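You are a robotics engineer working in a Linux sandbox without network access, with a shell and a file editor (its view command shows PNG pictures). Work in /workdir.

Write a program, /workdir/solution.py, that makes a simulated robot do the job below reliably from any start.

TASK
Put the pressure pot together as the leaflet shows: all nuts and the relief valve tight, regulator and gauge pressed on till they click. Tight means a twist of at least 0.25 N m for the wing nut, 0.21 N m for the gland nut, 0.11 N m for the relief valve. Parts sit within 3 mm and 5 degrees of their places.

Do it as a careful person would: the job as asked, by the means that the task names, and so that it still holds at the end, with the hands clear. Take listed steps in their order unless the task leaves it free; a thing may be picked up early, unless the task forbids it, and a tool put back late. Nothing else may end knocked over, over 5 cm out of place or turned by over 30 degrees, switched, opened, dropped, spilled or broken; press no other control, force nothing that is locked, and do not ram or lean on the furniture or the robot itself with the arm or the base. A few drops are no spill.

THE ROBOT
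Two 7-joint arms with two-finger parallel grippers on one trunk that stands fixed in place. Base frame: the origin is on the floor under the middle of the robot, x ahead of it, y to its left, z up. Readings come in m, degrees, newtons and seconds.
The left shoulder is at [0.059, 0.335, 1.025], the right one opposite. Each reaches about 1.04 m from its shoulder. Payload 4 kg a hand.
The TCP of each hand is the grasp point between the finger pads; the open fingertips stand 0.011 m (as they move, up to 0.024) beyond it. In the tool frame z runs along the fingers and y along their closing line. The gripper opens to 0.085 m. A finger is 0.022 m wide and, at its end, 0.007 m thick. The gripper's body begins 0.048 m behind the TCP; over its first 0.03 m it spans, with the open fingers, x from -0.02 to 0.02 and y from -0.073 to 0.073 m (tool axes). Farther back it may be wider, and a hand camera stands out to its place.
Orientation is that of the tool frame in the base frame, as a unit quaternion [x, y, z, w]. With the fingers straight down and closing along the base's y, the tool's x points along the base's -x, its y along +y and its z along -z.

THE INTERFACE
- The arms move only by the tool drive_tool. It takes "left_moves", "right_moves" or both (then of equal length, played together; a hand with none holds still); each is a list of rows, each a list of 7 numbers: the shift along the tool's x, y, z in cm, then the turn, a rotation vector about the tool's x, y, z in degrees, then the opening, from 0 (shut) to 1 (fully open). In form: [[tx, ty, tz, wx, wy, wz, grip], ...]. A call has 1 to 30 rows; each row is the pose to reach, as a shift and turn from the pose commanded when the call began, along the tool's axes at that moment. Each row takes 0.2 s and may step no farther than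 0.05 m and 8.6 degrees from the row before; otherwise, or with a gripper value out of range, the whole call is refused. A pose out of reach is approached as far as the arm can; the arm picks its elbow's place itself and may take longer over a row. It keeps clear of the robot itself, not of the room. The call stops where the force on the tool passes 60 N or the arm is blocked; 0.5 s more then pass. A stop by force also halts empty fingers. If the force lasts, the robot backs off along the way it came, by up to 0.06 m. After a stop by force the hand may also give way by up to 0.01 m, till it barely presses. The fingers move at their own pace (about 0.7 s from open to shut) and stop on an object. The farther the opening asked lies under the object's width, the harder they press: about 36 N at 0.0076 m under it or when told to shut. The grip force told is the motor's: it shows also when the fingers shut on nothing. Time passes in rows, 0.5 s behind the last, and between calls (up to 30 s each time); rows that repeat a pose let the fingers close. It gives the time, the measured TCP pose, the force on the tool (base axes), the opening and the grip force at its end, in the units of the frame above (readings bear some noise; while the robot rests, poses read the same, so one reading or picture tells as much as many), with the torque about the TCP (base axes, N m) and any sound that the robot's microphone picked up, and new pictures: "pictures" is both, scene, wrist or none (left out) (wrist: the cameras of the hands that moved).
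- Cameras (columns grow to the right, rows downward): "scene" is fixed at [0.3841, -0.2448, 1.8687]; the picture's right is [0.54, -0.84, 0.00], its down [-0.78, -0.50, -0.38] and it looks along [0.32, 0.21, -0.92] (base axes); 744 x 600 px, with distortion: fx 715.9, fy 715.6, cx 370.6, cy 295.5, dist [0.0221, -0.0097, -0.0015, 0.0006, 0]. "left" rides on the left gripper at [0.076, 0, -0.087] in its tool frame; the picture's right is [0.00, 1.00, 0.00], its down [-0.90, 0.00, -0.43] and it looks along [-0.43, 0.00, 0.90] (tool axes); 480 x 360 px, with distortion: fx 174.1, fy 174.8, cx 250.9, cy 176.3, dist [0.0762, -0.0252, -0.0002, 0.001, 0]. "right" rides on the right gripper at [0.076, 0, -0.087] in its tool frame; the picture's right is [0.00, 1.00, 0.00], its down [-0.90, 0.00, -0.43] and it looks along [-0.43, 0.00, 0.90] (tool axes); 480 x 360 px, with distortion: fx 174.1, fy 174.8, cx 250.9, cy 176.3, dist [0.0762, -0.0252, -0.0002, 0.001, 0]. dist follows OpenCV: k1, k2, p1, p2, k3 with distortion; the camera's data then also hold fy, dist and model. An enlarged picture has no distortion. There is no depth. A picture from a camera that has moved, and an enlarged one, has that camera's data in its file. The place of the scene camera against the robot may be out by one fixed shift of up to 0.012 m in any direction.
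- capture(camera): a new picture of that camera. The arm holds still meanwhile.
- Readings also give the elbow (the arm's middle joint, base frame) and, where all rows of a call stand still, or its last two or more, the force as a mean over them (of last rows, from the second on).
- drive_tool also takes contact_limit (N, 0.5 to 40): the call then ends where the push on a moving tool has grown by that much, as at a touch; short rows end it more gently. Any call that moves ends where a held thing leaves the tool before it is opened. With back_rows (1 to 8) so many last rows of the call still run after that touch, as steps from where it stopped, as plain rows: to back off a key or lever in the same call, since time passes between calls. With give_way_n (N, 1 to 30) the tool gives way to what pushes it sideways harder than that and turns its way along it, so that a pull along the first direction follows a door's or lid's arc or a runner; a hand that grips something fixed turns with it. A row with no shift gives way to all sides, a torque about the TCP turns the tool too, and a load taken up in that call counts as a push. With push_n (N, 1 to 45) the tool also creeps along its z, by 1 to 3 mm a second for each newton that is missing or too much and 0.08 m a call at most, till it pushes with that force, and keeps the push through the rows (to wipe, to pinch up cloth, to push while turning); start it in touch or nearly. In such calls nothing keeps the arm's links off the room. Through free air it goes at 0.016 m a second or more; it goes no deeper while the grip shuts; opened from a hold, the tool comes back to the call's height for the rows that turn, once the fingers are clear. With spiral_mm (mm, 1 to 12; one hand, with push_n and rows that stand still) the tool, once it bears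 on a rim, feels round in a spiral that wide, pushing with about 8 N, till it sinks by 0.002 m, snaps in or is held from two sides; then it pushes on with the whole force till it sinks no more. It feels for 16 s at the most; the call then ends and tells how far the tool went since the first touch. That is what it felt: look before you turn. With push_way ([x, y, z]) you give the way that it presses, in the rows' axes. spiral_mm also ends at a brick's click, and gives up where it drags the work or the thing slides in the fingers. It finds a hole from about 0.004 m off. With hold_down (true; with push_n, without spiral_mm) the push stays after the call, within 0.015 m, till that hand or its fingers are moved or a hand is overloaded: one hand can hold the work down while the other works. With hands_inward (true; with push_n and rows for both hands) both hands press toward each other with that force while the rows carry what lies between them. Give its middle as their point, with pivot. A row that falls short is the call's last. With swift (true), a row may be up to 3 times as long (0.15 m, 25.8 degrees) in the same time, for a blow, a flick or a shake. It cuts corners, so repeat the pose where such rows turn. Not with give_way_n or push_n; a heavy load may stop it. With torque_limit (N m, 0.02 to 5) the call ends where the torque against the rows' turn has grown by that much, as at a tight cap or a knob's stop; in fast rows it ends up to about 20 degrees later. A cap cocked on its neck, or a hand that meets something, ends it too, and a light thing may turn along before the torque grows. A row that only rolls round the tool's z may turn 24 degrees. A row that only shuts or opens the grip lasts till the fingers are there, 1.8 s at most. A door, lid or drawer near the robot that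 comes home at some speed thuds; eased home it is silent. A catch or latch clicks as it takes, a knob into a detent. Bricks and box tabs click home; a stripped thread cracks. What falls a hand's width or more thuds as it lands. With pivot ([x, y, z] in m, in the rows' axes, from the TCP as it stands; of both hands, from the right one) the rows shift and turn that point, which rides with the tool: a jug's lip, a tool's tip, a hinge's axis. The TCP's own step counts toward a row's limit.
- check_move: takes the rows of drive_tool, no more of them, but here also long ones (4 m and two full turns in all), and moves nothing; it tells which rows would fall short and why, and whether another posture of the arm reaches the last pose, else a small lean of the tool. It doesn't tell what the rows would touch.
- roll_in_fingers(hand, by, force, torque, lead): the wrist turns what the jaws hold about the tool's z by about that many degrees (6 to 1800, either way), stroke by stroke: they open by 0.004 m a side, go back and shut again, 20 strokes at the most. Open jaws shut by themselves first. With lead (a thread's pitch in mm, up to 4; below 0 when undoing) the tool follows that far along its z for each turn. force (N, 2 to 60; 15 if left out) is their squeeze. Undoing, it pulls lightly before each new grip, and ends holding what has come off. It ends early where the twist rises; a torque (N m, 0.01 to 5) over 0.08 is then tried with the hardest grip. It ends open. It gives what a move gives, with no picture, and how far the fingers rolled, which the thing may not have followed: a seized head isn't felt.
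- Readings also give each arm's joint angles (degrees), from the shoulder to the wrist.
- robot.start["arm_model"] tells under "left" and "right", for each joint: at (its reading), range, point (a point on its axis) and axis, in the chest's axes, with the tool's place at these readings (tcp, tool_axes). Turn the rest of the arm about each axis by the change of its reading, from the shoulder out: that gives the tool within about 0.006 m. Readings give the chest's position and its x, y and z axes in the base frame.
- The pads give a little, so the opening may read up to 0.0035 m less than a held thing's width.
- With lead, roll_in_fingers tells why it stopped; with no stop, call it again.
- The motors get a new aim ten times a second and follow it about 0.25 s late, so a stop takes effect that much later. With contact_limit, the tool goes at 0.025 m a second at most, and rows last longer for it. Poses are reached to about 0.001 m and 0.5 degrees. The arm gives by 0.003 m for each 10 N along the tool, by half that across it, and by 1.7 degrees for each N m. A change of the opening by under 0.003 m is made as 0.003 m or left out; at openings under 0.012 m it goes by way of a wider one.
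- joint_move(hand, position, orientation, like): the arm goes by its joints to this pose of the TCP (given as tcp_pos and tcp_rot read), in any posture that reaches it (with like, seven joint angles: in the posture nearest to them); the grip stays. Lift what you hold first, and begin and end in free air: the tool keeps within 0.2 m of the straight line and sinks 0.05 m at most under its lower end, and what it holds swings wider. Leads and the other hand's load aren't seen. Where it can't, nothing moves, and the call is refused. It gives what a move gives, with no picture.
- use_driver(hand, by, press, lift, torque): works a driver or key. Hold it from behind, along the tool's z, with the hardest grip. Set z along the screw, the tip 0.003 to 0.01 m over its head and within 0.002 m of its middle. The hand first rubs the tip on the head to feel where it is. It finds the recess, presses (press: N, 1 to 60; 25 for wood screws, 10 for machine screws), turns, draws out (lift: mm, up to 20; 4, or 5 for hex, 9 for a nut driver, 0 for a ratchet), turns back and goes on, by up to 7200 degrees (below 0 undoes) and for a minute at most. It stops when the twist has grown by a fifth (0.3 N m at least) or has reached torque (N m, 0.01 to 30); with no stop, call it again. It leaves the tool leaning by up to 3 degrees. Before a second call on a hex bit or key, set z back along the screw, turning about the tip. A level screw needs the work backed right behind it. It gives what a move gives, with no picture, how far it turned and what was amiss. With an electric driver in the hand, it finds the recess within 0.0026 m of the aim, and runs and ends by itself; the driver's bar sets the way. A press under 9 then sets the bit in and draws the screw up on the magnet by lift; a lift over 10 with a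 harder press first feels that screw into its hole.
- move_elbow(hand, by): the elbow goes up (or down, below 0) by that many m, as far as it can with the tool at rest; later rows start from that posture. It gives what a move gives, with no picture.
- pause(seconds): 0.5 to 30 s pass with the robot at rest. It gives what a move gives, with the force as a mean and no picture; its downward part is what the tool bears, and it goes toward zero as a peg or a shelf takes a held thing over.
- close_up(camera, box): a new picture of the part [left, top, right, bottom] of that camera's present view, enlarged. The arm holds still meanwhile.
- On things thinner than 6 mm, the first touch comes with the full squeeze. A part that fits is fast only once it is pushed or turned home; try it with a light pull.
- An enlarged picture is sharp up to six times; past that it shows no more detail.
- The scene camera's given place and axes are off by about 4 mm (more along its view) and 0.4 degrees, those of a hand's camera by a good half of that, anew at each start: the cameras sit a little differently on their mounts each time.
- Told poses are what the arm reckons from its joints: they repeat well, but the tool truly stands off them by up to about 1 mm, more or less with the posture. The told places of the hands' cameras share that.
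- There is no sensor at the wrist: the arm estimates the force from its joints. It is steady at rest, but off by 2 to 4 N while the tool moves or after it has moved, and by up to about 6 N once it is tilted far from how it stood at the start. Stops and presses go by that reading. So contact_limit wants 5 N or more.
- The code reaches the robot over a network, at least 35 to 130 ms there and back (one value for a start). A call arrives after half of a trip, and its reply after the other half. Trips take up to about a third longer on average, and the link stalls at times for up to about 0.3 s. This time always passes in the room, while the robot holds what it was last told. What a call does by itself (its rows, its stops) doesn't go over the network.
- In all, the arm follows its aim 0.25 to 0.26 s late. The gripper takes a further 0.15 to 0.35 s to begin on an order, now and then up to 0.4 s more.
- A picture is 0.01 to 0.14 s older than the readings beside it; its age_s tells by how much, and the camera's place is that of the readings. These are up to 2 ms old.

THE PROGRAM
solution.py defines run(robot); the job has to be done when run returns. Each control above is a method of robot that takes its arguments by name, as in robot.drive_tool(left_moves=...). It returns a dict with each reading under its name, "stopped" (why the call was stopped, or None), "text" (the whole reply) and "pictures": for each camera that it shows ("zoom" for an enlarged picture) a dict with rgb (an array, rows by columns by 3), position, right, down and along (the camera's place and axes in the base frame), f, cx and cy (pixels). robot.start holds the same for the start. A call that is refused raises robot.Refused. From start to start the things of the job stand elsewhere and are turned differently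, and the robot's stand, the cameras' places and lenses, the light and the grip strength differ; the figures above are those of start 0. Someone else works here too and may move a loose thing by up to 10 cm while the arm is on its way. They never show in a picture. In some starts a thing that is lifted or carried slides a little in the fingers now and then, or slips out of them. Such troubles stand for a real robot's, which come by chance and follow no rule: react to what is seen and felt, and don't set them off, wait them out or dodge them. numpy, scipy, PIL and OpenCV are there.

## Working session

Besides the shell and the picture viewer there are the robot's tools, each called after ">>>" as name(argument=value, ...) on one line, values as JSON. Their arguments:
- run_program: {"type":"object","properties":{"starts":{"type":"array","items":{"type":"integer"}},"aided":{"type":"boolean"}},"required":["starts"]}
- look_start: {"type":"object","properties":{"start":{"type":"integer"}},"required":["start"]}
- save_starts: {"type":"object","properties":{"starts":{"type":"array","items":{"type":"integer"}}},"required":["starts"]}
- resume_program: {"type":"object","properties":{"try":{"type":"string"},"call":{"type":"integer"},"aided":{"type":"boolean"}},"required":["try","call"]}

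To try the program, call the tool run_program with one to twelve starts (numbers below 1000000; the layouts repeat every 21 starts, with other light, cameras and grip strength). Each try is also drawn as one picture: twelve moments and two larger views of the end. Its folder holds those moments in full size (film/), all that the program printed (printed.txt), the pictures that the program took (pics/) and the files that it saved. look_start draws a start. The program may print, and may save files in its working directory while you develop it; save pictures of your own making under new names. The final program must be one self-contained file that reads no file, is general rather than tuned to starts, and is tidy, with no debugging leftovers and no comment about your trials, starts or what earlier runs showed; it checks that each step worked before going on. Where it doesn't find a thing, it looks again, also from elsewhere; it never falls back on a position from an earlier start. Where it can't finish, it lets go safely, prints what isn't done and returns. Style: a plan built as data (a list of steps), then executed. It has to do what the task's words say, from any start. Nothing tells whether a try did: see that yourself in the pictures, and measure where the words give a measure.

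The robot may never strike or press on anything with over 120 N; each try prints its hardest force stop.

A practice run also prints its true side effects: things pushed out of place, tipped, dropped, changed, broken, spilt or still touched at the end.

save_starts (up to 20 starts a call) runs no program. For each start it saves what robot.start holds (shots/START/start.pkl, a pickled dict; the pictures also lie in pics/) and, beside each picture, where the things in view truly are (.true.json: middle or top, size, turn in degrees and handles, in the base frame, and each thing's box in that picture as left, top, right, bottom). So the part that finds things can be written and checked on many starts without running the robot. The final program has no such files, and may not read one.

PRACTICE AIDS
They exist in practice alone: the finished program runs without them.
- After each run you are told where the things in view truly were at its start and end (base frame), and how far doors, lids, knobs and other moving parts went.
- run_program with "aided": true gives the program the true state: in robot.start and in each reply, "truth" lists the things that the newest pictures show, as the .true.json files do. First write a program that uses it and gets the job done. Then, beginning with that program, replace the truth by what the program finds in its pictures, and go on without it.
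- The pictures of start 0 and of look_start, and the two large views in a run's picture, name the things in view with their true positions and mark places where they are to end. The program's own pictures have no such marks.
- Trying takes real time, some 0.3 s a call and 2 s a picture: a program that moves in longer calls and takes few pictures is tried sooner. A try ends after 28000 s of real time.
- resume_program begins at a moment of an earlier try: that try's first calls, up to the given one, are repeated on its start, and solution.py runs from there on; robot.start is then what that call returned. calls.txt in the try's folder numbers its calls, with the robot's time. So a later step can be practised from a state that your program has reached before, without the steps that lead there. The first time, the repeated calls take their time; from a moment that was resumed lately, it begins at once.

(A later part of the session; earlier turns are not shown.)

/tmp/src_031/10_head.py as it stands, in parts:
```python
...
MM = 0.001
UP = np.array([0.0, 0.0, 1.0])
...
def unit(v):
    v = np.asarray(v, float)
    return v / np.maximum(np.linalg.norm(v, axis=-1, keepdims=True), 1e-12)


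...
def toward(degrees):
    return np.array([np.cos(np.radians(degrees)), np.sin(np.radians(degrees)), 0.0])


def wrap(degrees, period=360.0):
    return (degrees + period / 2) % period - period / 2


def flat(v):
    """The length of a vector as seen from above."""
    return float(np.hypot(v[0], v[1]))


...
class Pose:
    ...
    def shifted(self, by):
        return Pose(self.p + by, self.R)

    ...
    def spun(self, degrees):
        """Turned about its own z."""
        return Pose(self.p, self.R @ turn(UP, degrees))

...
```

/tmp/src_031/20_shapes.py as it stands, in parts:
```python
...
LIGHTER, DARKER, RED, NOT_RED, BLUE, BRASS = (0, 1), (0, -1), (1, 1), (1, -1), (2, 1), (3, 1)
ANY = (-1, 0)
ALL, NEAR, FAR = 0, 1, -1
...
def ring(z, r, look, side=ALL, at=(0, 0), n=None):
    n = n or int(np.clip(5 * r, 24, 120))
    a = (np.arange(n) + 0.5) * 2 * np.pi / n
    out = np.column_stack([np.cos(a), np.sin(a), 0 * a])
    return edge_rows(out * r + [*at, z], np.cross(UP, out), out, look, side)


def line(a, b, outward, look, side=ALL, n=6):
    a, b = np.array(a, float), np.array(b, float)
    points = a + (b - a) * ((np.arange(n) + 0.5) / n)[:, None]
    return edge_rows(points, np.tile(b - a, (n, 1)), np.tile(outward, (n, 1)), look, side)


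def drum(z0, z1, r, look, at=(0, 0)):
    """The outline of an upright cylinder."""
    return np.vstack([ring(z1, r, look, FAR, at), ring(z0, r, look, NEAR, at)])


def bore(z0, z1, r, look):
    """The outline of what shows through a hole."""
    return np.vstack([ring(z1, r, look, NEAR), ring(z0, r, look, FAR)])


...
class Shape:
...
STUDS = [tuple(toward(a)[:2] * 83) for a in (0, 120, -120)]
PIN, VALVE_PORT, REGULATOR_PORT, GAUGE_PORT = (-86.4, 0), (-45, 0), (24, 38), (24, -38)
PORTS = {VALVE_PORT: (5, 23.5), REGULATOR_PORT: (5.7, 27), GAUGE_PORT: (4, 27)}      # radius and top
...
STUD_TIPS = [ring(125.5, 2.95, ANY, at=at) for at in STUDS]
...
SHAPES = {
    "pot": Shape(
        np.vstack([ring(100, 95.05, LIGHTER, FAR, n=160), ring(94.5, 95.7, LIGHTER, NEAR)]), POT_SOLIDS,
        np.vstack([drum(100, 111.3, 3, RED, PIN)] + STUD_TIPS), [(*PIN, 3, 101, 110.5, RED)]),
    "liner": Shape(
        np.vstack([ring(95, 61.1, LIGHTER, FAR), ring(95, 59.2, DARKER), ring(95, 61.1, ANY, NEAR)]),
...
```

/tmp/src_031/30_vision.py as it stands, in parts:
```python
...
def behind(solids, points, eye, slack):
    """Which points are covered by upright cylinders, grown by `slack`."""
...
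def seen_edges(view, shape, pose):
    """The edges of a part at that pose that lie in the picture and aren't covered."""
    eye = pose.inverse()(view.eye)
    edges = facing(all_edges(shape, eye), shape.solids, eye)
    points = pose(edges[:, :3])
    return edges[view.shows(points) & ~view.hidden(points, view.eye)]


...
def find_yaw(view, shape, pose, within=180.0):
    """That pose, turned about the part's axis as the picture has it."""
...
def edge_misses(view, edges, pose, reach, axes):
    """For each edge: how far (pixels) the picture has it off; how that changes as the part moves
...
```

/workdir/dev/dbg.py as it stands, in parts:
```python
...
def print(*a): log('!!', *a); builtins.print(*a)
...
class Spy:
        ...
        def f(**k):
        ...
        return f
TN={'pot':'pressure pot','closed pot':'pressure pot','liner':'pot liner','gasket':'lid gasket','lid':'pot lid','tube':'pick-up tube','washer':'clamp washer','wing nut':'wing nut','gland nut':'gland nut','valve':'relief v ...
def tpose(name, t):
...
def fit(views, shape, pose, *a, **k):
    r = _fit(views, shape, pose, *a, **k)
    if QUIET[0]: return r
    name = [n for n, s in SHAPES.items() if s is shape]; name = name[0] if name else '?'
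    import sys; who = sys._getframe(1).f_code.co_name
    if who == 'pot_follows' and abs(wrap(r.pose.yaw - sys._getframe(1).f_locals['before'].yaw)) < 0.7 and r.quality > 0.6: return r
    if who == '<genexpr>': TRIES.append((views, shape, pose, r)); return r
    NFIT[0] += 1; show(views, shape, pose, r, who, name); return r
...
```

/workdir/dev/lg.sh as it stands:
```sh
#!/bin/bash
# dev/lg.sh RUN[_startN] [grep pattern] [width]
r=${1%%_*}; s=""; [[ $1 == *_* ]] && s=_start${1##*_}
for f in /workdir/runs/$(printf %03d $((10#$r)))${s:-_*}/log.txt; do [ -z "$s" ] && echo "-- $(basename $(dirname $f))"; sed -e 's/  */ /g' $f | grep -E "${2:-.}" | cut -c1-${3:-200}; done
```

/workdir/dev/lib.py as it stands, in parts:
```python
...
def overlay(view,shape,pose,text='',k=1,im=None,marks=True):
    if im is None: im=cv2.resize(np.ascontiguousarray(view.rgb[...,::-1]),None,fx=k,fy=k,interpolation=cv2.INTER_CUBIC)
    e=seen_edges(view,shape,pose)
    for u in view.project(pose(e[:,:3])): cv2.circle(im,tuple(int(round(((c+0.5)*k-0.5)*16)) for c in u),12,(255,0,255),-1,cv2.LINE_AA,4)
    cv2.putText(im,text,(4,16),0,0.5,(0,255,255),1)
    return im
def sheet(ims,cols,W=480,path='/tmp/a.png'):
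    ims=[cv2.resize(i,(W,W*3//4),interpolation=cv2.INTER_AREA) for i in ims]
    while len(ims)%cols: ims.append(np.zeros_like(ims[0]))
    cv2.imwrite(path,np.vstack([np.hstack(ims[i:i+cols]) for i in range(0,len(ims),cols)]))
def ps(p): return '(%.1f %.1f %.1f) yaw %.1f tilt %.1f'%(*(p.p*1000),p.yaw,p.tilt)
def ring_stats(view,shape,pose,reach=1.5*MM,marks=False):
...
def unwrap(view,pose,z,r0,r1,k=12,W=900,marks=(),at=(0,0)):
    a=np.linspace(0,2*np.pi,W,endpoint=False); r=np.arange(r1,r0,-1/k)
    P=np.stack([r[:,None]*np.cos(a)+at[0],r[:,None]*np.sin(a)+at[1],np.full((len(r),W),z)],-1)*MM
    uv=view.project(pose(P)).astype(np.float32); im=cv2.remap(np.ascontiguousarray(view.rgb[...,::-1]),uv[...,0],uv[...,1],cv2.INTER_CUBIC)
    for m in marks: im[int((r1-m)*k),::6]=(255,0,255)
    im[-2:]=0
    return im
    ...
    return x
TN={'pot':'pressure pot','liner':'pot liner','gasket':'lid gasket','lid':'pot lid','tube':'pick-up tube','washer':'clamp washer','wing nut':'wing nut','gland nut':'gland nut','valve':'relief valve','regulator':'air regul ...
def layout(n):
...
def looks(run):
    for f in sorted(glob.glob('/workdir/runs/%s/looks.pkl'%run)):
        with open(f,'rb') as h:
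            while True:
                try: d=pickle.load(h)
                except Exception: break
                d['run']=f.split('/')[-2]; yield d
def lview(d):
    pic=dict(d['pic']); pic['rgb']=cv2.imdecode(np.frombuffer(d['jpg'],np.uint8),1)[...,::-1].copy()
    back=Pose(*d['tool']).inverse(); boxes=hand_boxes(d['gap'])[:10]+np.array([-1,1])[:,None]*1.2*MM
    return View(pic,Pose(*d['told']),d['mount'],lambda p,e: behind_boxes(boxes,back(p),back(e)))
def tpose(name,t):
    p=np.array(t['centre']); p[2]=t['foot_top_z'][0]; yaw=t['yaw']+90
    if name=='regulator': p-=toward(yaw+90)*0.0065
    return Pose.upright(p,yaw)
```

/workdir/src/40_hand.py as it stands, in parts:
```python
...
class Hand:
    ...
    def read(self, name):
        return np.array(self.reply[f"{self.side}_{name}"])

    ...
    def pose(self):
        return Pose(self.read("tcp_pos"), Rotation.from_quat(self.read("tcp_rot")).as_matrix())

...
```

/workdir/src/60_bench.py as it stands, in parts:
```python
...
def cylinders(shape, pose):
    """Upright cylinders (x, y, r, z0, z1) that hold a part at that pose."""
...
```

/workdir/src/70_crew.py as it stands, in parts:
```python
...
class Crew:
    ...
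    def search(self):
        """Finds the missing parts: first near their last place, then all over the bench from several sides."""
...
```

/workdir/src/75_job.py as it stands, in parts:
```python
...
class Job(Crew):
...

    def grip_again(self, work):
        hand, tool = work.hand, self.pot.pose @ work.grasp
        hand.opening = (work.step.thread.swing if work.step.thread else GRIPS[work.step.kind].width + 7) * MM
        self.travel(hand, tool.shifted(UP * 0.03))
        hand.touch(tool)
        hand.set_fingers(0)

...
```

```bash
cd /workdir; for s in 127 128; do echo --- $s; dev/lg.sh 032_$s "assign|trouble|^>|fit.*(locate|inspect|check_pot)" 130 | grep -B4 -A4 -m1 "wing nut isn't"; done; echo --- 129; dev/lg.sh 032_129 "assign liner|trouble|fit.*liner" 130 | head -20; echo --- 130; dev/lg.sh 032_130 "trouble|fit" 130 | grep -B4 "washer slid"; echo --- 131; dev/lg.sh 032_131 . 130 | grep -B7 -A1 -E "slipped|slid" | cut -c1-200;  echo; for s in 120 121 122 126 127 128 129 130; do echo -n "$s: "; dev/lg.sh 032_$s "^> (push_on_top|grip_again|tighten)|snap" 130 | sed -e 's/.*heard.*/SNAP/' -e 's/> //' -e 's/ wing nut /W/; s/ gland nut /G/; s/ valve /V/; s/grip_again/re/; s/tighten/T/' | tr '\n' ' '; echo; done
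```

```text
--- 127
> pick wing nut
 fit73 locate wing nut (611.7 -206.5 748.6) yaw 10.1 tilt 0.0 q0.71 d+0.0+0.2+0.6 TRUE+0.3-0.5-0.6 y-0 t0
 fit74 locate wing nut (611.7 -206.7 748.7) yaw 10.5 tilt 0.0 q0.81 d+0.0-0.2+0.1 TRUE+0.3-0.3-0.7 y-0 t0
 fit75 locate wing nut (603.9 -202.9 749.3) yaw 7.9 tilt 0.0 q0.13 d-2.7-1.0+0.6 TRUE-6.9-30.1-1.3 y+3 t0
!! trouble: the wing nut isn't where it was
> recover
> search
 assign wing nut 0.96 TRUE+0.2-0.3+0.0 y+11 t0 | next ['0.91 (624 -270)']
> screw_on wing nut
--- 128
 fit102 inspect wing nut (523.9 49.8 855.1) yaw -49.0 tilt 1.0 q0.80 d+0.0-0.2+1.5 TRUE-0.9-0.8-1.1 y-0 t0
> screw_on wing nut
> pick wing nut
 fit103 locate wing nut (631.5 467.6 748.0) yaw 61.1 tilt 0.0 q0.12 d-0.1-0.1+0.0 TRUE-108.5-418.6+106.0 y+70 t0
!! trouble: the wing nut isn't where it was
> recover
> search
 assign wing nut | next ['0.35 (581 339)']
 assign wing nut 0.79 TRUE-1.1-1.4+0.0 y-8 t0 | next ['0.37 (934 -30)']
--- 129
 assign liner 0.40 TRUE+54.6+182.0+0.0 y-0 t0 | next ['0.39 (782 -179)']
 fit11 locate liner (739.7 -376.6 741.1) yaw -0.0 tilt 0.0 q0.15 d+0.3-0.5+1.1 TRUE+44.3+195.6-1.1 y-0 t0
!! trouble: the liner isn't where it was
 assign liner 0.32 TRUE+42.1+208.5+0.0 y-0 t0 | next []
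 fit12 locate liner (736.3 -388.0 739.8) yaw -0.0 tilt 0.0 q0.15 d-0.6+0.4-0.2 TRUE+47.7+207.0+0.2 y-0 t0
!! trouble: the liner isn't where it was
 assign liner 0.33 TRUE+39.3+214.4+0.0 y-0 t0 | next []
 fit13 locate liner (736.3 -386.9 740.5) yaw -0.0 tilt 0.0 q0.13 d-1.3-0.6+0.5 TRUE+47.7+205.9-0.5 y-0 t0
!! trouble: the liner isn't where it was
 assign liner 0.32 TRUE+38.3+215.8+0.0 y-0 t0 | next []
 fit14 locate liner (737.6 -384.4 740.9) yaw 0.0 tilt 0.0 q0.18 d-0.0+0.2+0.9 TRUE+46.4+203.4-0.9 y-0 t0
!! trouble: the liner isn't where it was
 assign liner | next ['0.30 (748 -396)']
 assign liner 0.39 TRUE-0.3+1.2+0.0 y-0 t0 | next ['0.39 (726 -364)']
 fit15 locate liner (783.7 -181.4 740.3) yaw -0.0 tilt 0.0 q0.90 d-0.6-0.3+0.3 TRUE+0.3+0.4-0.3 y-0 t0
 fit16 locate liner (784.0 -181.4 740.2) yaw -0.0 tilt 0.0 q0.87 d+0.3+0.0-0.1 TRUE+0.0+0.4-0.2 y-0 t0
 fit17 settle liner (783.9 -181.4 740.3) yaw -0.0 tilt 0.0 q0.87 d-0.1-0.0+0.1 TRUE+0.1+0.4-0.3 y-0 t0
 fit18 settle liner (784.0 -181.4 740.1) yaw -0.0 tilt 0.0 q0.87 d+0.2-0.0+0.1 TRUE-0.0+0.4-0.1 y-0 t0
 fit19 check_load liner (782.8 -179.8 740.2) yaw -0.0 tilt 0.1 q0.84 d-1.7+2.1-0.0 TRUE-0.8+0.8-0.2 y-0 t0
 fit20 check_load liner (559.2 -30.5 893.7) yaw 4.2 tilt 0.8 q0.84 d-1.2+0.7-0.5 TRUE+0.8-0.5-1.7 y-0 t1
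--- 130
 fit58 check_load washer (507.4 40.3 902.1) yaw 20.2 tilt 0.1 q0.76 d+0.0+0.0-0.0 TRUE+0.6+0.7-0.1 y-0 t1
 fit59 check_pot closed pot (575.6 -12.8 740.0) yaw 1.7 tilt 0.0 q0.75 d-0.0-0.3+0.0 TRUE+0.4-0.2-0.0 y+3 t0
 fit60 line_up ? (575.6 -13.0 740.0) yaw 1.7 tilt 0.0 q0.50 d+0.1-0.1+0.0 
 fit61 check_load washer (532.2 57.7 872.8) yaw 16.1 tilt 12.8 q0.57 d-0.0-0.1+0.4 TRUE+1.8+0.3-7.8 y+0 t44
!! trouble: the washer slid in the fingers
--- 131
 #597 t1101 l n1 (627.7 372.3 775.7) yaw-135.1 ln0.0 F 1 1 -0 Mz 0.00 gap30.8/30 q79,-38 
 tries 0.88 0.88 0.88
 fit120 check_load gland nut (628.2 372.4 748.1) yaw -0.0 tilt 0.0 q0.88 d+0.2-0.3+0.0 TRUE-0.2+0.6-0.1 y-0 t0
 #600 t1103 l n2 (627.3 372.4 791.2) yaw-135.1 ln0.0 F 0 0 -2 Mz 0.25 gap30.8/30 q78,-38 
> line_up left gland nut
> carry left 
 #601 t1105 l n2 (627.5 372.1 845.8) yaw-135.1 ln0.0 F 0 1 -2 Mz 0.05 gap0.0/19 q76,-39 stopped in row 2 (left hand): the held thi
!! trouble: the gland nut slipped out of the fingers
> recover
--
> carry left 
 #775 t1377 l n2 (620.0 320.5 853.9) yaw-150.1 ln0.2 F 0 0 -2 Mz 0.12 gap19.6/30 q78,-27 
 #776 t1380 l n11 (681.5 62.4 853.2) yaw-155.9 ln0.4 F -0 -1 -0 Mz 0.04 gap19.6/30 q40,-46 
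 #778 t1383 l n6 (682.8 62.4 961.6) yaw-155.9 ln0.3 F 2 0 -2 Mz 0.05 gap19.6/30 q23,-46 
 #779 t1385 l n9 (514.5 -18.2 962.1) yaw-155.9 ln0.3 F 2 -0 -1 Mz 0.05 gap19.6/30 q65,-59 
 tries 0.55 0.85 0.85 0.85 0.85 0.45 0.70 0.85 0.85 0.85 0.45 0.70
 fit136 check_load valve (514.4 -18.8 922.5) yaw -5.8 tilt 0.6 q0.85 d-0.7-0.4-2.5 TRUE+1.6+0.8+1.5 y-0 t0
!! trouble: the valve slid in the fingers
> recover
--
 tries 0.96 0.96 0.96
 fit152 check_load gauge (603.5 207.1 748.4) yaw -7.9 tilt 0.1 q0.96 d-0.2-0.2+0.1 TRUE+0.5+0.9-0.4 y-0 t0
 #1015 t1735 l n2 (604.3 207.3 807.5) yaw157.3 ln0.3 F 0 1 -2 Mz -0.06 gap40.3/30 q80,8 
> line_up left gauge
> carry left 
 #1016 t1736 l n1 (603.6 207.5 827.2) yaw157.3 ln0.2 F 1 0 -2 Mz 0.09 gap40.3/29 q80,8 
 #1017 t1738 l n6 (674.0 121.4 827.3) yaw145.0 ln0.2 F 0 0 -1 Mz -0.04 gap0.0/23 q53,14 stopped in row 6 (left hand): the held thi
!! trouble: the gauge slipped out of the fingers
> recover

120: TW TW TW TG TV re gauge SNAP re regulator SNAP 
121: TW TW TW TG TV re gauge SNAP re regulator SNAP 
122: TW TW TW TG TV re gauge SNAP re regulator SNAP 
126: TW TW TW TG TV re gauge SNAP re regulator SNAP 
127: TW TW TW TG TV re gauge SNAP re regulator SNAP 
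128: TW TW TW TG TV re gauge SNAP re regulator SNAP 
129: TW TW TW TG TV re gauge SNAP re regulator SNAP 
130: TW TW TW TG TV re gauge SNAP re regulator SNAP 
```

```bash
cd /workdir; ls runs/032_start120/pics | sed -n '1,6p;200,206p'; ls runs/032_start120/pics | wc -l; f=$(ls runs/032_start120/pics/*.json | sed -n 120p); echo $f; cut -c1-600 $f; cat dev/surv.py; python3 - <<'E'
exec(open('/workdir/dev/lib.py').read())
from collections import Counter
print(Counter(tuple(d['who'][1:3]) for d in looks('032_start120')))
E
```

```text
000_left.json
000_left.png
000_right.json
000_right.png
000_scene.json
000_scene.png
191_zoom.png
194_zoom.json
194_zoom.png
198_zoom.json
198_zoom.png
203_zoom.json
203_zoom.png
496
runs/032_start120/pics/274_zoom.json
{"position": [0.6019, 0.1213, 1.0119], "right": [0.6258, -0.7801, -0.0019], "down": [-0.7043, -0.5659, 0.4286], "along": [-0.3354, -0.2669, -0.9035], "f": 1047.3, "cx": 251.3, "cy": 192.8, "age_s": 0.024}
"""offline: re-run the first survey of runs on their stored pictures"""
exec(open('/workdir/dev/lib.py').read())
import os,re
from multiprocessing import Pool
def one(run):
    n=int(run.split('start')[-1]); L=layout(n)
    pics=[f[:-4] for f in sorted(glob.glob(run+'/pics/*zoom.png'))][:10]
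    class C(Crew):
        def __init__(s):
            s.bench=Bench(); s.pot=s.bench.pot; s.doubts=[]; s.k=0
        def look(s,hand,points,*sub):
            p=loadpic(pics[s.k]); s.k+=1; cam=place_of_camera(p); back=(cam@CAMERA.inverse()).inverse()
            boxes=hand_boxes(FULL)[:10]+np.array([-1,1])[:,None]*1.2*MM
            return View(p,cam,np.zeros(6),lambda a,e: behind_boxes(boxes,back(a),back(e)))
        def raise_camera(s,*a): pass
    class Hd:
        load=None
        def __init__(s,side): s.side=side
    c=C(); c.hands={k:Hd(k) for k in SHOULDERS}; parts=[c.pot]+c.bench.parts; t=time.time()
    found=c.survey(parts,0.55,0.24); missing=c.assign(found,parts); out=[]
    for kind in dict.fromkeys(p.kind for p in parts):
        T=L[kind]; f=[x for x in found if x[1]==kind]
        true=min(max([x[0] for x in f if flat(x[2].p-q.p)<0.016]+[0]) for q in T)
        false=max([x[0] for x in f if all(flat(x[2].p-q.p)>0.016 for q in T)]+[0])
        ok=all(p.pose is not None and min(flat(p.pose.p-q.p) for q in T)<0.016 for p in parts if p.kind==kind)
        out.append('%s %2.0f/%2.0f%s'%(kind[:4],true*100,false*100,' ' if ok else '!'))
    return '%6d %s %.0fs'%(n,' '.join(out),time.time()-t)
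if __name__=='__main__':
    runs=[r for a in sys.argv[1:] for r in sorted(glob.glob('/workdir/runs/%03d_*'%int(a)))]
    with Pool(2) as p: print('\n'.join(p.map(one,runs)))
Counter({('check_pot', 'g'): 30, ('g', 'line_up'): 19, ('calibrate', 'g'): 16, ('inspect', 'g'): 16, ('sight', 'approach'): 14, ('sight', 'pick'): 14, ('g', 'pick'): 14, ('candidates', 'candidates'): 11, ('g', 'lower'): 7, ('sight', 'measure_pot'): 3, ('sight', 'sight_again'): 1})
```

```bash
cd /workdir; cat > /tmp/e.py <<'E'
exec(open('/workdir/dev/lib.py').read())
def hexa(z,r,look,side,at):
    c=[toward(a)*r+[*at,z] for a in range(0,420,60)]
    return np.vstack([line(p+0.1*(q-p),q+0.1*(p-q),np.cross(q-p,UP),look,side,n=5) for p,q in zip(c,c[1:])])
cand={'rimfar':ring(110,95.2,LIGHTER,FAR,n=160),'rimnear':ring(110,95.2,LIGHTER,NEAR,n=160),'flange':ring(94.5,95.7,LIGHTER,NEAR,n=160),
 'hexfar':np.vstack([hexa(118,10.4,BRASS,FAR,at) for at in PORTS]),'hexnear':np.vstack([hexa(110.2,10.4,BRASS,NEAR,at) for at in PORTS]),
 'hexany':np.vstack([hexa(118,10.5,ANY,ALL,at) for at in PORTS]),'boss':ring(110,13,DARKER,NEAR),'bossfar':ring(129,13,DARKER,FAR),'red':ring(110,8,RED,at=PIN),'pin':ring(111.3,3,RED,at=PIN),
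 'tips':np.vstack(STUD_TIPS),'hole':ring(137.3,5.4,DARKER)}
sh=SHAPES['closed pot']; out={k:[] for k in cand}; ims=[]
for run in ['032_start%d'%n for n in range(120,132)]:
    L=[d for d in looks(run) if d['who'][1]=='calibrate']
    for g in (L[8:12],L[12:16]):
        V=[lview(d) for d in g]; t=g[0]['truth']['pressure pot'][0]
        s=fit(V,sh,tpose('pot',t),(0.02,0.02,0,0,0,0.1),reach=6*MM,mount_play=(0.003,)*3+(0.005,)*3); pose=s.pose
        for v in V:
            for k,E in cand.items():
                e=seen_edges(v,Shape(E,sh.solids/MM),pose)
                if len(e)<5: continue
                miss,sl,clear,pix=edge_misses(v,e,pose,1.5*MM,pose.R)
                out[k]+=list(zip(miss*pix/MM,clear))
        if len(ims)<3: ims.append(unwrap(V[2],pose,110,85,110,k=6,W=1400,marks=(95.2,)))
for k,o in out.items():
    o=np.array(o); d=o[:,0]; print(k,len(o),'bias %.2f mad %.2f out>0.7: %.2f clear %.2f'%(np.median(d),1.48*np.median(abs(d-np.median(d))),np.mean(abs(d-np.median(d))>0.7),o[:,1].mean()))
cv2.imwrite('/tmp/a.png',np.vstack(ims))
E
python3 /tmp/e.py
```

```text
rimfar 13280 bias -0.01 mad 0.19 out>0.7: 0.03 clear 0.98Traceback (most recent call last):
  File "/tmp/e.py", line 23, in <module>
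    o=np.array(o); d=o[:,0]; print(k,len(o),'bias %.2f mad %.2f out>0.7: %.2f clear %.2f'%(np.median(d),1.48*np.median(abs(d-np.median(d))),np.mean(abs(d-np.median(d))>0.7),o[:,1].mean()))
                     ~^^^^^
IndexError: too many indices for array: array is 1-dimensional, but 2 were indexed
```

```bash
cd /workdir; sed -i 's/^for k,o in out.items():/for k,o in [(k,o) for k,o in out.items() if o]:/' /tmp/e.py; python3 /tmp/e.py
```

```text
rimfar 13280 bias -0.01 mad 0.19 out>0.7: 0.03 clear 0.98
hexfar 3826 bias -0.20 mad 0.31 out>0.7: 0.15 clear 0.93
hexnear 3970 bias -0.53 mad 0.64 out>0.7: 0.22 clear 0.94
hexany 7812 bias -0.06 mad 0.39 out>0.7: 0.19 clear 0.96
boss 2771 bias -0.03 mad 0.43 out>0.7: 0.41 clear 0.57
bossfar 2284 bias 0.10 mad 0.65 out>0.7: 0.37 clear 0.62
red 2964 bias -0.32 mad 0.25 out>0.7: 0.01 clear 0.99
pin 1763 bias 0.42 mad 1.03 out>0.7: 0.50 clear 0.77
tips 6006 bias 0.07 mad 0.46 out>0.7: 0.14 clear 0.93
hole 2592 bias -0.16 mad 0.40 out>0.7: 0.03 clear 1.00
```

```bash
cd /workdir; cat >> dev/lib.py <<'E'
def tview(d,*but):
    """view with occluders from the truth"""
    v=lview(d); fingers=v.hidden; S=[np.zeros((0,5))]
    for k,n in TN.items():
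        if k in SHAPES and k not in but:
            S+=[cylinders(SHAPES[k],tpose(k,t)) for t in d['truth'].get(n,[]) if t['tilt']<10]
    S=np.vstack(S); v.hidden=lambda p,e: fingers(p,e)|behind(S,p+2.5*MM*unit(e-p),e,0.5*MM)
    return v
E
cat > /tmp/p1.py <<'E'
exec(open('/workdir/dev/lib.py').read())
from multiprocessing import Pool
def hexa(z,r,look,side,at):
    c=[toward(a)*r+[*at,z] for a in range(0,420,60)]
    return np.vstack([line(p+0.1*(q-p),q+0.1*(p-q),np.cross(q-p,UP),look,side,n=5) for p,q in zip(c,c[1:])])
sh=SHAPES['closed pot']; S=sh.solids/MM
far=ring(110,95.2,LIGHTER,FAR,n=160); near=ring(110,95.2,LIGHTER,NEAR,n=160); flange=ring(94.5,95.7,LIGHTER,NEAR,n=160)
hexes=np.vstack([hexa(118,10.2,BRASS,FAR,at) for at in PORTS]+[hexa(110.2,10,BRASS,NEAR,at) for at in PORTS])
base=[ring(110,7.7,RED,at=PIN),ring(137.3,5.3,DARKER),ring(138,6.2,DARKER)]+STUD_TIPS
pins=[ring(top+104,r-1.1,ANY,at=at) for at,(r,top) in PORTS.items()]
wash=[drum(110.3,113.4,10.93,DARKER,at) for at in STUDS]
VAR={'old':sh,'near':Shape(np.vstack([far,near]),S,sh.marks),'near+hex':Shape(np.vstack([far,near]),S,np.vstack(base+pins+[hexes])),
 'near+fl+hex':Shape(np.vstack([far,near,flange]),S,np.vstack(base+pins+[hexes])),'near+hex-pins':Shape(np.vstack([far,near]),S,np.vstack(base+[hexes])),
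 'hex':Shape(far,S,np.vstack(base+pins+[hexes]))}
def one(run):
    res={k:[] for k in VAR}; closed=False; rng=np.random.default_rng(0); nb=[]
    for d in looks(run):
        if d['who'][1]=='check_pot' and 'inspect' in d['who'] and 'pot lid' in d['truth'] and d['truth']['pot lid'][0]['centre'][2]>0.85 and 'pressure pot' in d['truth']:
            v=tview(d,'pot','lid','gasket','liner'); T=tpose('pot',d['truth']['pressure pot'][0])
            G=[T.shifted(np.r_[rng.normal(0,1.5,2),0]*MM).spun(rng.normal(0,1.2)) for _ in range(5)]
            for k,s in VAR.items():
                F=[fit([v],s,g,(0.003,0.003,0.0002,0,0,0.02),reach=4*MM) for g in G]
                P=np.array([[*(f.pose.p-T.p)[:2]/MM,wrap(f.pose.yaw-T.yaw)] for f in F])
                res[k].append([np.ptp(P[:,:2],axis=0).max(),np.ptp(P[:,2]),np.hypot(*P[:,:2].T).max(),abs(P[:,2]).max(),min(f.quality for f in F)])
                if k=='hex':
                    e=seen_edges(v,Shape(near,S),F[0].pose)
                    if len(e)>5: m=edge_misses(v,e,F[0].pose,1.5*MM,np.eye(3)); nb.append((np.median(m[0]*m[3]/MM),m[2].mean()))
    return res,nb
if __name__=='__main__':
    with Pool(2) as p: R=p.map(one,['032_start%d'%n for n in range(120,132)])
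    for k in VAR:
        a=np.vstack([r[0][k] for r in R if r[0][k]]); print('%-14s'%k,len(a),'spread xy/yaw p50,p90,max',np.percentile(a[:,0],[50,90,100]).round(1),np.percentile(a[:,1],[50,90,100]).round(1),'err',np.percentile(a[:,2],[50,90,100]).round(1),np.percentile(a[:,3],[50,90,100]).round(1),'q',np.percentile(a[:,4],[0,10,50]).round(2))
    nb=np.vstack([r[1] for r in R if r[1]]); print('near bias',np.percentile(nb[:,0],[10,50,90]),np.percentile(nb[:,1],[0,10,50]))
E
time python3 /tmp/p1.py
```

```text
old            131 spread xy/yaw p50,p90,max [0.  0.4 4.8] [0.1 0.9 3.9] err [0.7 1.6 4.9] [0.3 0.8 3.1] q [0.35 0.71 0.85]
near           131 spread xy/yaw p50,p90,max [0.  0.2 2.9] [0.1 0.9 3.8] err [0.7 1.5 2.5] [0.3 0.9 3.4] q [0.35 0.74 0.86]
near+hex       131 spread xy/yaw p50,p90,max [0.  0.1 1.3] [0.1 0.4 4. ] err [0.7 1.5 2.1] [0.3 0.9 3.5] q [0.62 0.76 0.86]
near+fl+hex    131 spread xy/yaw p50,p90,max [0.  0.1 0.7] [0.1 0.4 3.8] err [0.7 1.3 2.1] [0.3 0.8 3.5] q [0.56 0.74 0.85]
near+hex-pins  131 spread xy/yaw p50,p90,max [0.  0.1 1.2] [0.1 0.7 3.8] err [0.7 1.4 2.1] [0.3 0.9 3.8] q [0.59 0.76 0.88]
hex            131 spread xy/yaw p50,p90,max [0.  0.2 6. ] [0.1 0.4 3.8] err [0.7 1.5 5.2] [0.3 0.9 3.1] q [0.32 0.74 0.86]
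near bias [-0.2781  0.1616  0.8772] [0.8779 0.9404 0.984 ]
real	1m50.087s
user	3m3.445s
sys	0m0.284s
```

```bash
cd /workdir; python3 - <<'E'
s=open('/tmp/p1.py').read()
a=s.index("VAR={"); b=s.index("def one")
s=s[:a]+'''NEW=Shape(np.vstack([far,near,flange]),S,np.vstack(base+pins+[hexes]))
PL=(0.003,0.003,0.0002,0,0,0.02)
def two(v,s,g): return max((fit([v],s,x,PL,reach=4*MM) for x in (g,find_yaw(v,s,g,10))),key=lambda f:f.quality)
def seq(v,s,g):
    a=fit([v],s.plain,g,(0.003,0.003,0.0002,0,0,0),reach=5*MM).pose
    return fit([v],s,find_yaw(v,s,a,10),PL,reach=2.5*MM)
VAR={'two':two,'seq':seq}
'''+s[b:]
s=s.replace("F=[fit([v],s,g,(0.003,0.003,0.0002,0,0,0.02),reach=4*MM) for g in G]","F=[s(v,NEW,g) for g in G]").replace("rng.normal(0,1.2)) for _ in range(5)","rng.normal(0,2.5)) for _ in range(3)")
s=s[:s.index("    nb=np.vstack")]
open('/tmp/p2.py','w').write(s)
E
time python3 /tmp/p2.py
```

```text
two            131 spread xy/yaw p50,p90,max [0.  0.1 3.9] [0.  0.2 3.7] err [0.7 1.3 2.5] [0.3 0.8 3.9] q [0.31 0.75 0.85]
seq            131 spread xy/yaw p50,p90,max [0.  0.  0.1] [0.  0.  0.5] err [0.7 1.3 2. ] [0.3 0.7 1.2] q [0.67 0.76 0.85]
real	1m26.611s
user	2m25.392s
sys	0m0.260s
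```

```bash
cd /workdir; dev/lg.sh 032 "fit.* inspect " 150 | grep -v '^--' | python3 -c "
import sys,re,collections,numpy as np
D=collections.defaultdict(list)
for l in sys.stdin:
    m=re.search(r'inspect (.*) \(.*tilt (\S+) q(\S+) d([+-][\d.]+)([+-][\d.]+)([+-][\d.]+)(.*y([+-]\d+))?',l); D[m[1]].append([float(m[i] or 0) for i in (3,6,2,8)])
for k,a in D.items():
    a=np.array(a); print('%-10s'%k,len(a),'q',np.sort(a[:,0])[:4],np.median(a[:,0]),'h',np.percentile(a[:,1],[0,10,50,90,100]).round(1),'tilt',np.sort(a[:,2])[-3:],'yaw',np.sort(abs(a[:,3]))[-3:])
"; dev/lg.sh 032 "fit.* check_load " 150 | grep -v '^--' | python3 -c "
import sys,re,collections,numpy as np
D=collections.defaultdict(list)
for l in sys.stdin:
    m=re.search(r'check_load (.*) \(.*tilt (\S+) q(\S+) d',l); D[m[1]].append(float(m[3]))
for k,a in D.items(): print('%-10s'%k,len(a),'q',np.sort(a)[:5],np.median(a))
"; dev/lg.sh 032 "fit.* locate " 150 | grep -v '^--' | python3 -c "
import sys,re,collections,numpy as np
D=collections.defaultdict(list)
for l in sys.stdin:
    m=re.search(r'locate (.*) \(.*tilt (\S+) q(\S+) d',l); D[m[1]].append(float(m[3]))
for k,a in D.items(): a=np.sort(a); print('%-10s'%k,len(a),'q',a[a>0.25][:5],np.median(a))
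"; for s in 120 121 122 123 124 125 126 127 128 129 130 131; do dev/lg.sh 032_$s "fit.* inspect (gasket|lid|liner)" 150 | sed -e 's/.*inspect //' -e 's/(.*tilt/t/' | tr '\n' '|'; echo; done
```

```text
liner      12 q [0.88 0.9  0.92 0.93] 0.935 h [0.1 0.2 0.4 0.7 0.8] tilt [0.3 0.4 0.4] yaw [0. 0. 0.]
gasket     12 q [0.52 0.54 0.61 0.62] 0.675 h [0.2 1.4 1.8 2.4 3.5] tilt [0.8 1.  1.2] yaw [0. 0. 0.]
lid        12 q [0.86 0.89 0.9  0.9 ] 0.91 h [-0.3 -0.3  0.1  0.4  0.5] tilt [0.2 0.2 0.2] yaw [0. 0. 0.]
washer     34 q [0.71 0.71 0.72 0.72] 0.805 h [-1.3 -0.8 -0.2  0.6  1.5] tilt [1.  1.  1.1] yaw [0. 0. 0.]
wing nut   33 q [0.25 0.37 0.67 0.71] 0.8 h [-1.2 -0.1  1.   1.9  3.3] tilt [2.  2.1 2.5] yaw [ 1.  4. 19.]
tube       9 q [0.8  0.81 0.82 0.83] 0.84 h [-0.2 -0.1  0.2  1.   1.1] tilt [0.3 0.4 0.4] yaw [0. 0. 0.]
gland nut  9 q [0.74 0.74 0.79 0.81] 0.88 h [-0.2 -0.1  0.1  0.3  0.5] tilt [0.5 0.5 0.8] yaw [0. 0. 0.]
valve      9 q [0.58 0.58 0.59 0.62] 0.63 h [0.1 0.4 0.9 1.4 1.5] tilt [0.8 0.8 1. ] yaw [0. 0. 0.]
gauge      16 q [0.91 0.91 0.93 0.94] 0.98 h [0.3 0.4 1.  1.6 2. ] tilt [0.7 0.7 0.7] yaw [1. 1. 1.]
regulator  16 q [0.62 0.63 0.66 0.68] 0.775 h [-0.6 -0.2  0.8  1.2  1.5] tilt [0.5 0.6 0.6] yaw [1. 2. 2.]
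liner      36 q [0.78 0.78 0.82 0.82 0.83] 0.86
gasket     37 q [0.56 0.57 0.57 0.57 0.57] 0.65
lid        24 q [0.8  0.81 0.83 0.84 0.84] 0.885
washer     92 q [0.53 0.53 0.54 0.55 0.56] 0.77
wing nut   77 q [0.51 0.53 0.53 0.53 0.55] 0.65
tube       18 q [0.76 0.76 0.77 0.78 0.79] 0.8300000000000001
gland nut  19 q [0.82 0.82 0.83 0.85 0.85] 0.88
valve      29 q [0.75 0.76 0.77 0.78 0.78] 0.83
gauge      25 q [0.93 0.93 0.93 0.93 0.94] 0.98
regulator  24 q [0.67 0.7  0.73 0.75 0.75] 0.79
pot        60 q [0.81 0.83 0.84 0.85 0.87] 0.93
liner      30 q [0.87 0.89 0.89 0.9  0.9 ] 0.93
gasket     25 q [0.76 0.78 0.78 0.81 0.82] 0.85
lid        24 q [0.82 0.85 0.87 0.87 0.88] 0.9
closed pot 32 q [0.72 0.79 0.8  0.82 0.83] 0.87
washer     84 q [0.58 0.64 0.64 0.8  0.84] 0.93
wing nut   72 q [0.69 0.71 0.73 0.74 0.74] 0.82
tube       18 q [0.8  0.8  0.81 0.81 0.81] 0.83
gland nut  20 q [0.89 0.89 0.9  0.9  0.9 ] 0.92
valve      20 q [0.73 0.75 0.75 0.75 0.76] 0.77
gauge      19 q [0.95 0.95 0.95 0.96 0.96] 0.98
regulator  17 q [0.71 0.73 0.78 0.78 0.79] 0.82
liner t 0.2 q0.96 d-0.0+0.6+0.2 TRUE+0.6+0.9-0.2 y-0 t0|gasket t 0.4 q0.63 d-0.1+0.2+2.1 TRUE+0.3+1.1-2.1 y-0 t0|lid t 0.1 q0.92 d+0.4+0.3+0.1 TRUE+0.3+1.6-0.1 y-0 t0|
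liner t 0.2 q0.94 d+0.3-0.4+0.3 TRUE-0.2-0.2-0.5 y+0 t0|gasket t 0.8 q0.72 d-0.5-0.1+1.7 TRUE+0.2+0.3-1.9 y+0 t0|lid t 0.2 q0.92 d+0.1+0.2-0.3 TRUE+0.4-0.1+0.0 y+0 t0|
liner t 0.4 q0.97 d-0.2+0.3+0.4 TRUE+0.5+1.2-0.4 y+0 t0|gasket t 0.5 q0.69 d-0.5-0.7+0.2 TRUE+0.5-0.0-0.1 y+0 t0|lid t 0.1 q0.90 d+0.3-0.3+0.3 TRUE+0.2+0.2-0.3 y+0 t0|
liner t 0.2 q0.93 d+0.3-1.1+0.3 TRUE+0.2-0.3-0.2 y+0 t0|gasket t 0.7 q0.73 d-0.5-0.4+1.5 TRUE-0.2-0.0-1.4 y+0 t0|lid t 0.2 q0.91 d-0.4+0.5+0.5 TRUE-0.3+0.2-0.5 y-0 t0|
liner t 0.3 q0.88 d+0.0-1.0+0.3 TRUE-0.7-0.3-0.3 y+0 t0|gasket t 0.7 q0.52 d+1.3+0.1+3.5 TRUE-0.7+0.8-3.4 y+0 t0|lid t 0.1 q0.91 d-0.2-0.5+0.2 TRUE-0.0-0.2-0.1 y-0 t0|
liner t 0.2 q0.93 d+0.4-0.6+0.5 TRUE-0.1+0.6-0.6 y-0 t0|gasket t 0.8 q0.70 d-0.7-0.0+1.8 TRUE-0.2-0.1-2.0 y+0 t0|lid t 0.2 q0.91 d+0.3+0.1+0.0 TRUE-0.4-0.2-0.2 y+0 t0|
liner t 0.1 q0.94 d-0.1+1.2+0.1 TRUE-0.4+0.4-0.3 y-0 t0|gasket t 0.8 q0.70 d-0.7-0.2+1.7 TRUE+0.1-0.1-1.7 y+0 t0|lid t 0.2 q0.86 d-0.0-0.6+0.4 TRUE+0.8+0.9-0.4 y+0 t0|
liner t 0.3 q0.94 d+0.4-0.6+0.7 TRUE+0.1+0.1-0.9 y-0 t0|gasket t 1.2 q0.66 d+0.6+0.2+1.4 TRUE-0.4+0.3-1.3 y-0 t0|lid t 0.0 q0.91 d-0.4+0.6+0.1 TRUE+0.2+0.4-0.1 y+0 t0|
liner t 0.1 q0.92 d+0.4-0.4+0.5 TRUE+0.1+0.5-0.5 y-0 t0|gasket t 0.3 q0.62 d-0.6-0.1+2.2 TRUE-1.1-0.3-2.2 y-0 t0|lid t 0.2 q0.90 d+0.2-0.3+0.1 TRUE-0.4-0.6-0.1 y-0 t0|
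liner t 0.4 q0.90 d+0.8+0.1+0.8 TRUE+0.4-0.1-0.8 y-0 t0|gasket t 0.3 q0.61 d-0.9+0.2+2.4 TRUE-1.2+0.4-2.4 y+0 t0|lid t 0.1 q0.89 d-0.5+0.5+0.2 TRUE-0.7-1.0-0.2 y-0 t0|
liner t 0.3 q0.93 d-0.4-0.4+0.4 TRUE-0.6-0.6-0.4 y-0 t0|gasket t 1.0 q0.54 d-1.1+1.1+2.4 TRUE-0.3+0.1-2.6 y-0 t0|lid t 0.2 q0.92 d-0.4+0.3-0.3 TRUE+1.0-0.3+0.1 y+0 t0|
liner t 0.1 q0.95 d+0.6-0.4+0.3 TRUE+0.5-0.2-0.2 y-0 t0|gasket t 0.8 q0.71 d-0.6+0.0+1.8 TRUE+0.3-0.0-1.9 y-0 t0|lid t 0.2 q0.91 d-0.3+0.0+0.1 TRUE+1.2+0.1-0.2 y+0 t0|
```

```bash
cd /workdir; cat > /tmp/e.py <<'E'
exec(open('/workdir/dev/lib.py').read())
ims=[]
for n in (120,124,127,130):
    for d in looks('032_start%d'%n):
        if d['who'][1]=='inspect' and 'lid gasket' in d['truth'] and d['truth']['lid gasket'][0]['centre'][2]>0.83:
            v=tview(d,'gasket'); T=tpose('gasket',d['truth']['lid gasket'][0]); sh=SHAPES['gasket']
            f=fit([v],sh,T,(0.002,0.002,0,0,0,0)); print(n,ps(T),ps(f.pose),'%.2f'%f.quality,ring_stats(v,sh,f.pose))
            ims.append(overlay(v,sh,f.pose,k=2)); break
sheet(ims[:2],2,720)
E
python3 /tmp/e.py
```

```text
120 (577.0 -1.0 840.0) yaw -6.0 tilt 0.0 (576.9 -1.5 840.0) yaw -6.0 tilt 0.0 0.56 z0.3 r66.0 s-1 n77: +1.01±1.22 c0.82 | z0.3 r76.3 s1 n27: -0.54±0.09 c0.99 | z3.7 r66.0 s1 n33: +0.63±0.04 c0.99 | z3.7 r76.3 s-1 n68: -0.08±0.15 c0.98
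124 (576.0 0.0 840.0) yaw 111.0 tilt 0.0 (577.7 -1.2 840.0) yaw 111.0 tilt 0.0 0.50 z0.3 r66.0 s-1 n56: -0.50±1.44 c0.48 | z0.3 r76.3 s1 n29: -1.39±0.15 c0.68 | z3.7 r66.0 s1 n33: +0.14±0.10 c0.97 | z3.7 r76.3 s-1 n55: +0.04±0.43 c0.98
127 (576.0 -20.0 840.0) yaw -22.0 tilt 0.0 (576.4 -20.1 840.0) yaw -22.0 tilt 0.0 0.62 z0.3 r66.0 s-1 n76: +1.64±1.09 c0.99 | z0.3 r76.3 s1 n28: -0.20±0.06 c0.99 | z3.7 r66.0 s1 n34: +0.76±0.14 c0.98 | z3.7 r76.3 s-1 n68: -0.15±0.12 c0.98
130 (575.0 -12.0 840.0) yaw -12.0 tilt 0.0 (575.2 -12.0 840.0) yaw -12.0 tilt 0.0 0.51 z0.3 r66.0 s-1 n75: +0.81±2.03 c0.61 | z0.3 r76.3 s1 n26: -0.10±0.09 c0.99 | z3.7 r66.0 s1 n32: +1.14±0.06 c0.98 | z3.7 r76.3 s-1 n66: -0.04±0.19 c0.98
```

View /tmp/a.png

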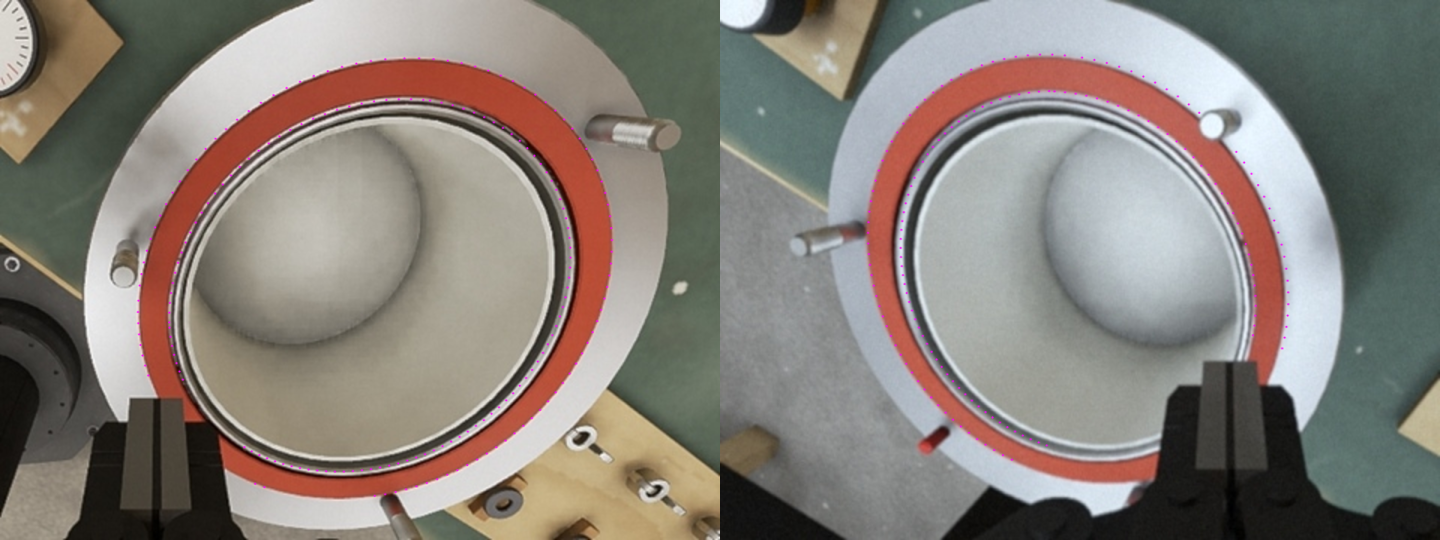

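```bash
cd /workdir; cat > /tmp/e.py <<'E'
exec(open('/workdir/dev/lib.py').read())
sh=SHAPES['gasket']; S=sh.solids/MM; out=drum(0.3,3.7,76.3,RED)
VAR={'old':sh,'nofar':Shape(np.vstack([out,ring(3.7,66,NOT_RED,NEAR)]),S),'outer':Shape(out,S),'far2':Shape(np.vstack([out,bore(2,3.7,66,NOT_RED)]),S)}
import collections; D=collections.defaultdict(list)
for n in range(120,132):
    for d in looks('032_start%d'%n):
        if 'lid gasket' not in d['truth']: continue
        T=tpose('gasket',d['truth']['lid gasket'][0]); w=d['who']
        if 'lay_round' not in w and 'lay_on' not in w and 'approach' not in w and 'pick' not in w and 'line_up' not in w: continue
        k='inspect' if w[1]=='inspect' and abs(T.p[2]-0.84)<0.002 else 'held' if d['load'] and d['load'][0]=='gasket' and w[1]=='g' else 'stand' if w[1]=='sight' and flat(d['tool'][0]-T.p)<0.085 else None
        if not k: continue
        v=tview(d,'gasket')
        for name,s in VAR.items():
            f=fit([v],s,T,(0.002,0.002,0.003,0.02,0.02,0)); D[k,name].append([f.quality,(f.pose.p[2]-T.p[2])/MM,flat(f.pose.p-T.p)/MM,f.pose.tilt])
        if k=='inspect': break
for k,a in sorted(D.items()):
    a=np.array(a); print(k,len(a),'q',np.percentile(a[:,0],[0,50]).round(2),'dz',np.percentile(a[:,1],[0,50,100]).round(1),'dxy',np.percentile(a[:,2],[50,100]).round(1),'tilt',np.percentile(a[:,3],[50,100]).round(1))
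E
python3 /tmp/e.py
```

```text
('held', 'far2') 37 q [0.34 0.78] dz [-1.8 -0.2  2.1] dxy [0.8 1.4] tilt [0.4 1.5]
('held', 'nofar') 37 q [0.47 0.83] dz [-1.   0.   2.2] dxy [0.7 1.2] tilt [0.5 1.2]
('held', 'old') 37 q [0.34 0.68] dz [-0.6  0.3  2.5] dxy [0.8 1.4] tilt [0.5 1.2]
('held', 'outer') 37 q [0.47 0.96] dz [-0.4  0.4  3.5] dxy [0.7 1.1] tilt [0.2 1.5]
('inspect', 'far2') 12 q [0.6  0.87] dz [-0.8  0.2  0.5] dxy [0.4 1.1] tilt [0.3 0.7]
('inspect', 'nofar') 12 q [0.74 0.9 ] dz [-1.  -0.3 -0.1] dxy [0.5 1.7] tilt [0.4 0.9]
('inspect', 'old') 12 q [0.53 0.68] dz [-1.2  0.7  1.3] dxy [0.5 1.7] tilt [0.7 1.5]
('inspect', 'outer') 12 q [0.97 0.98] dz [-1.1 -0.3 -0.1] dxy [0.4 1.1] tilt [0.4 0.6]
('stand', 'far2') 28 q [0.79 0.89] dz [-0.2  0.4  1. ] dxy [0.7 1.3] tilt [0.2 0.5]
('stand', 'nofar') 28 q [0.93 0.95] dz [0.  0.7 1.5] dxy [0.7 1.3] tilt [0.2 0.5]
('stand', 'old') 28 q [0.79 0.89] dz [0.4 1.  1.6] dxy [0.7 1.3] tilt [0.3 0.6]
('stand', 'outer') 28 q [0.96 0.97] dz [0.2 0.7 1.4] dxy [0.7 1.3] tilt [0.2 0.4]
```

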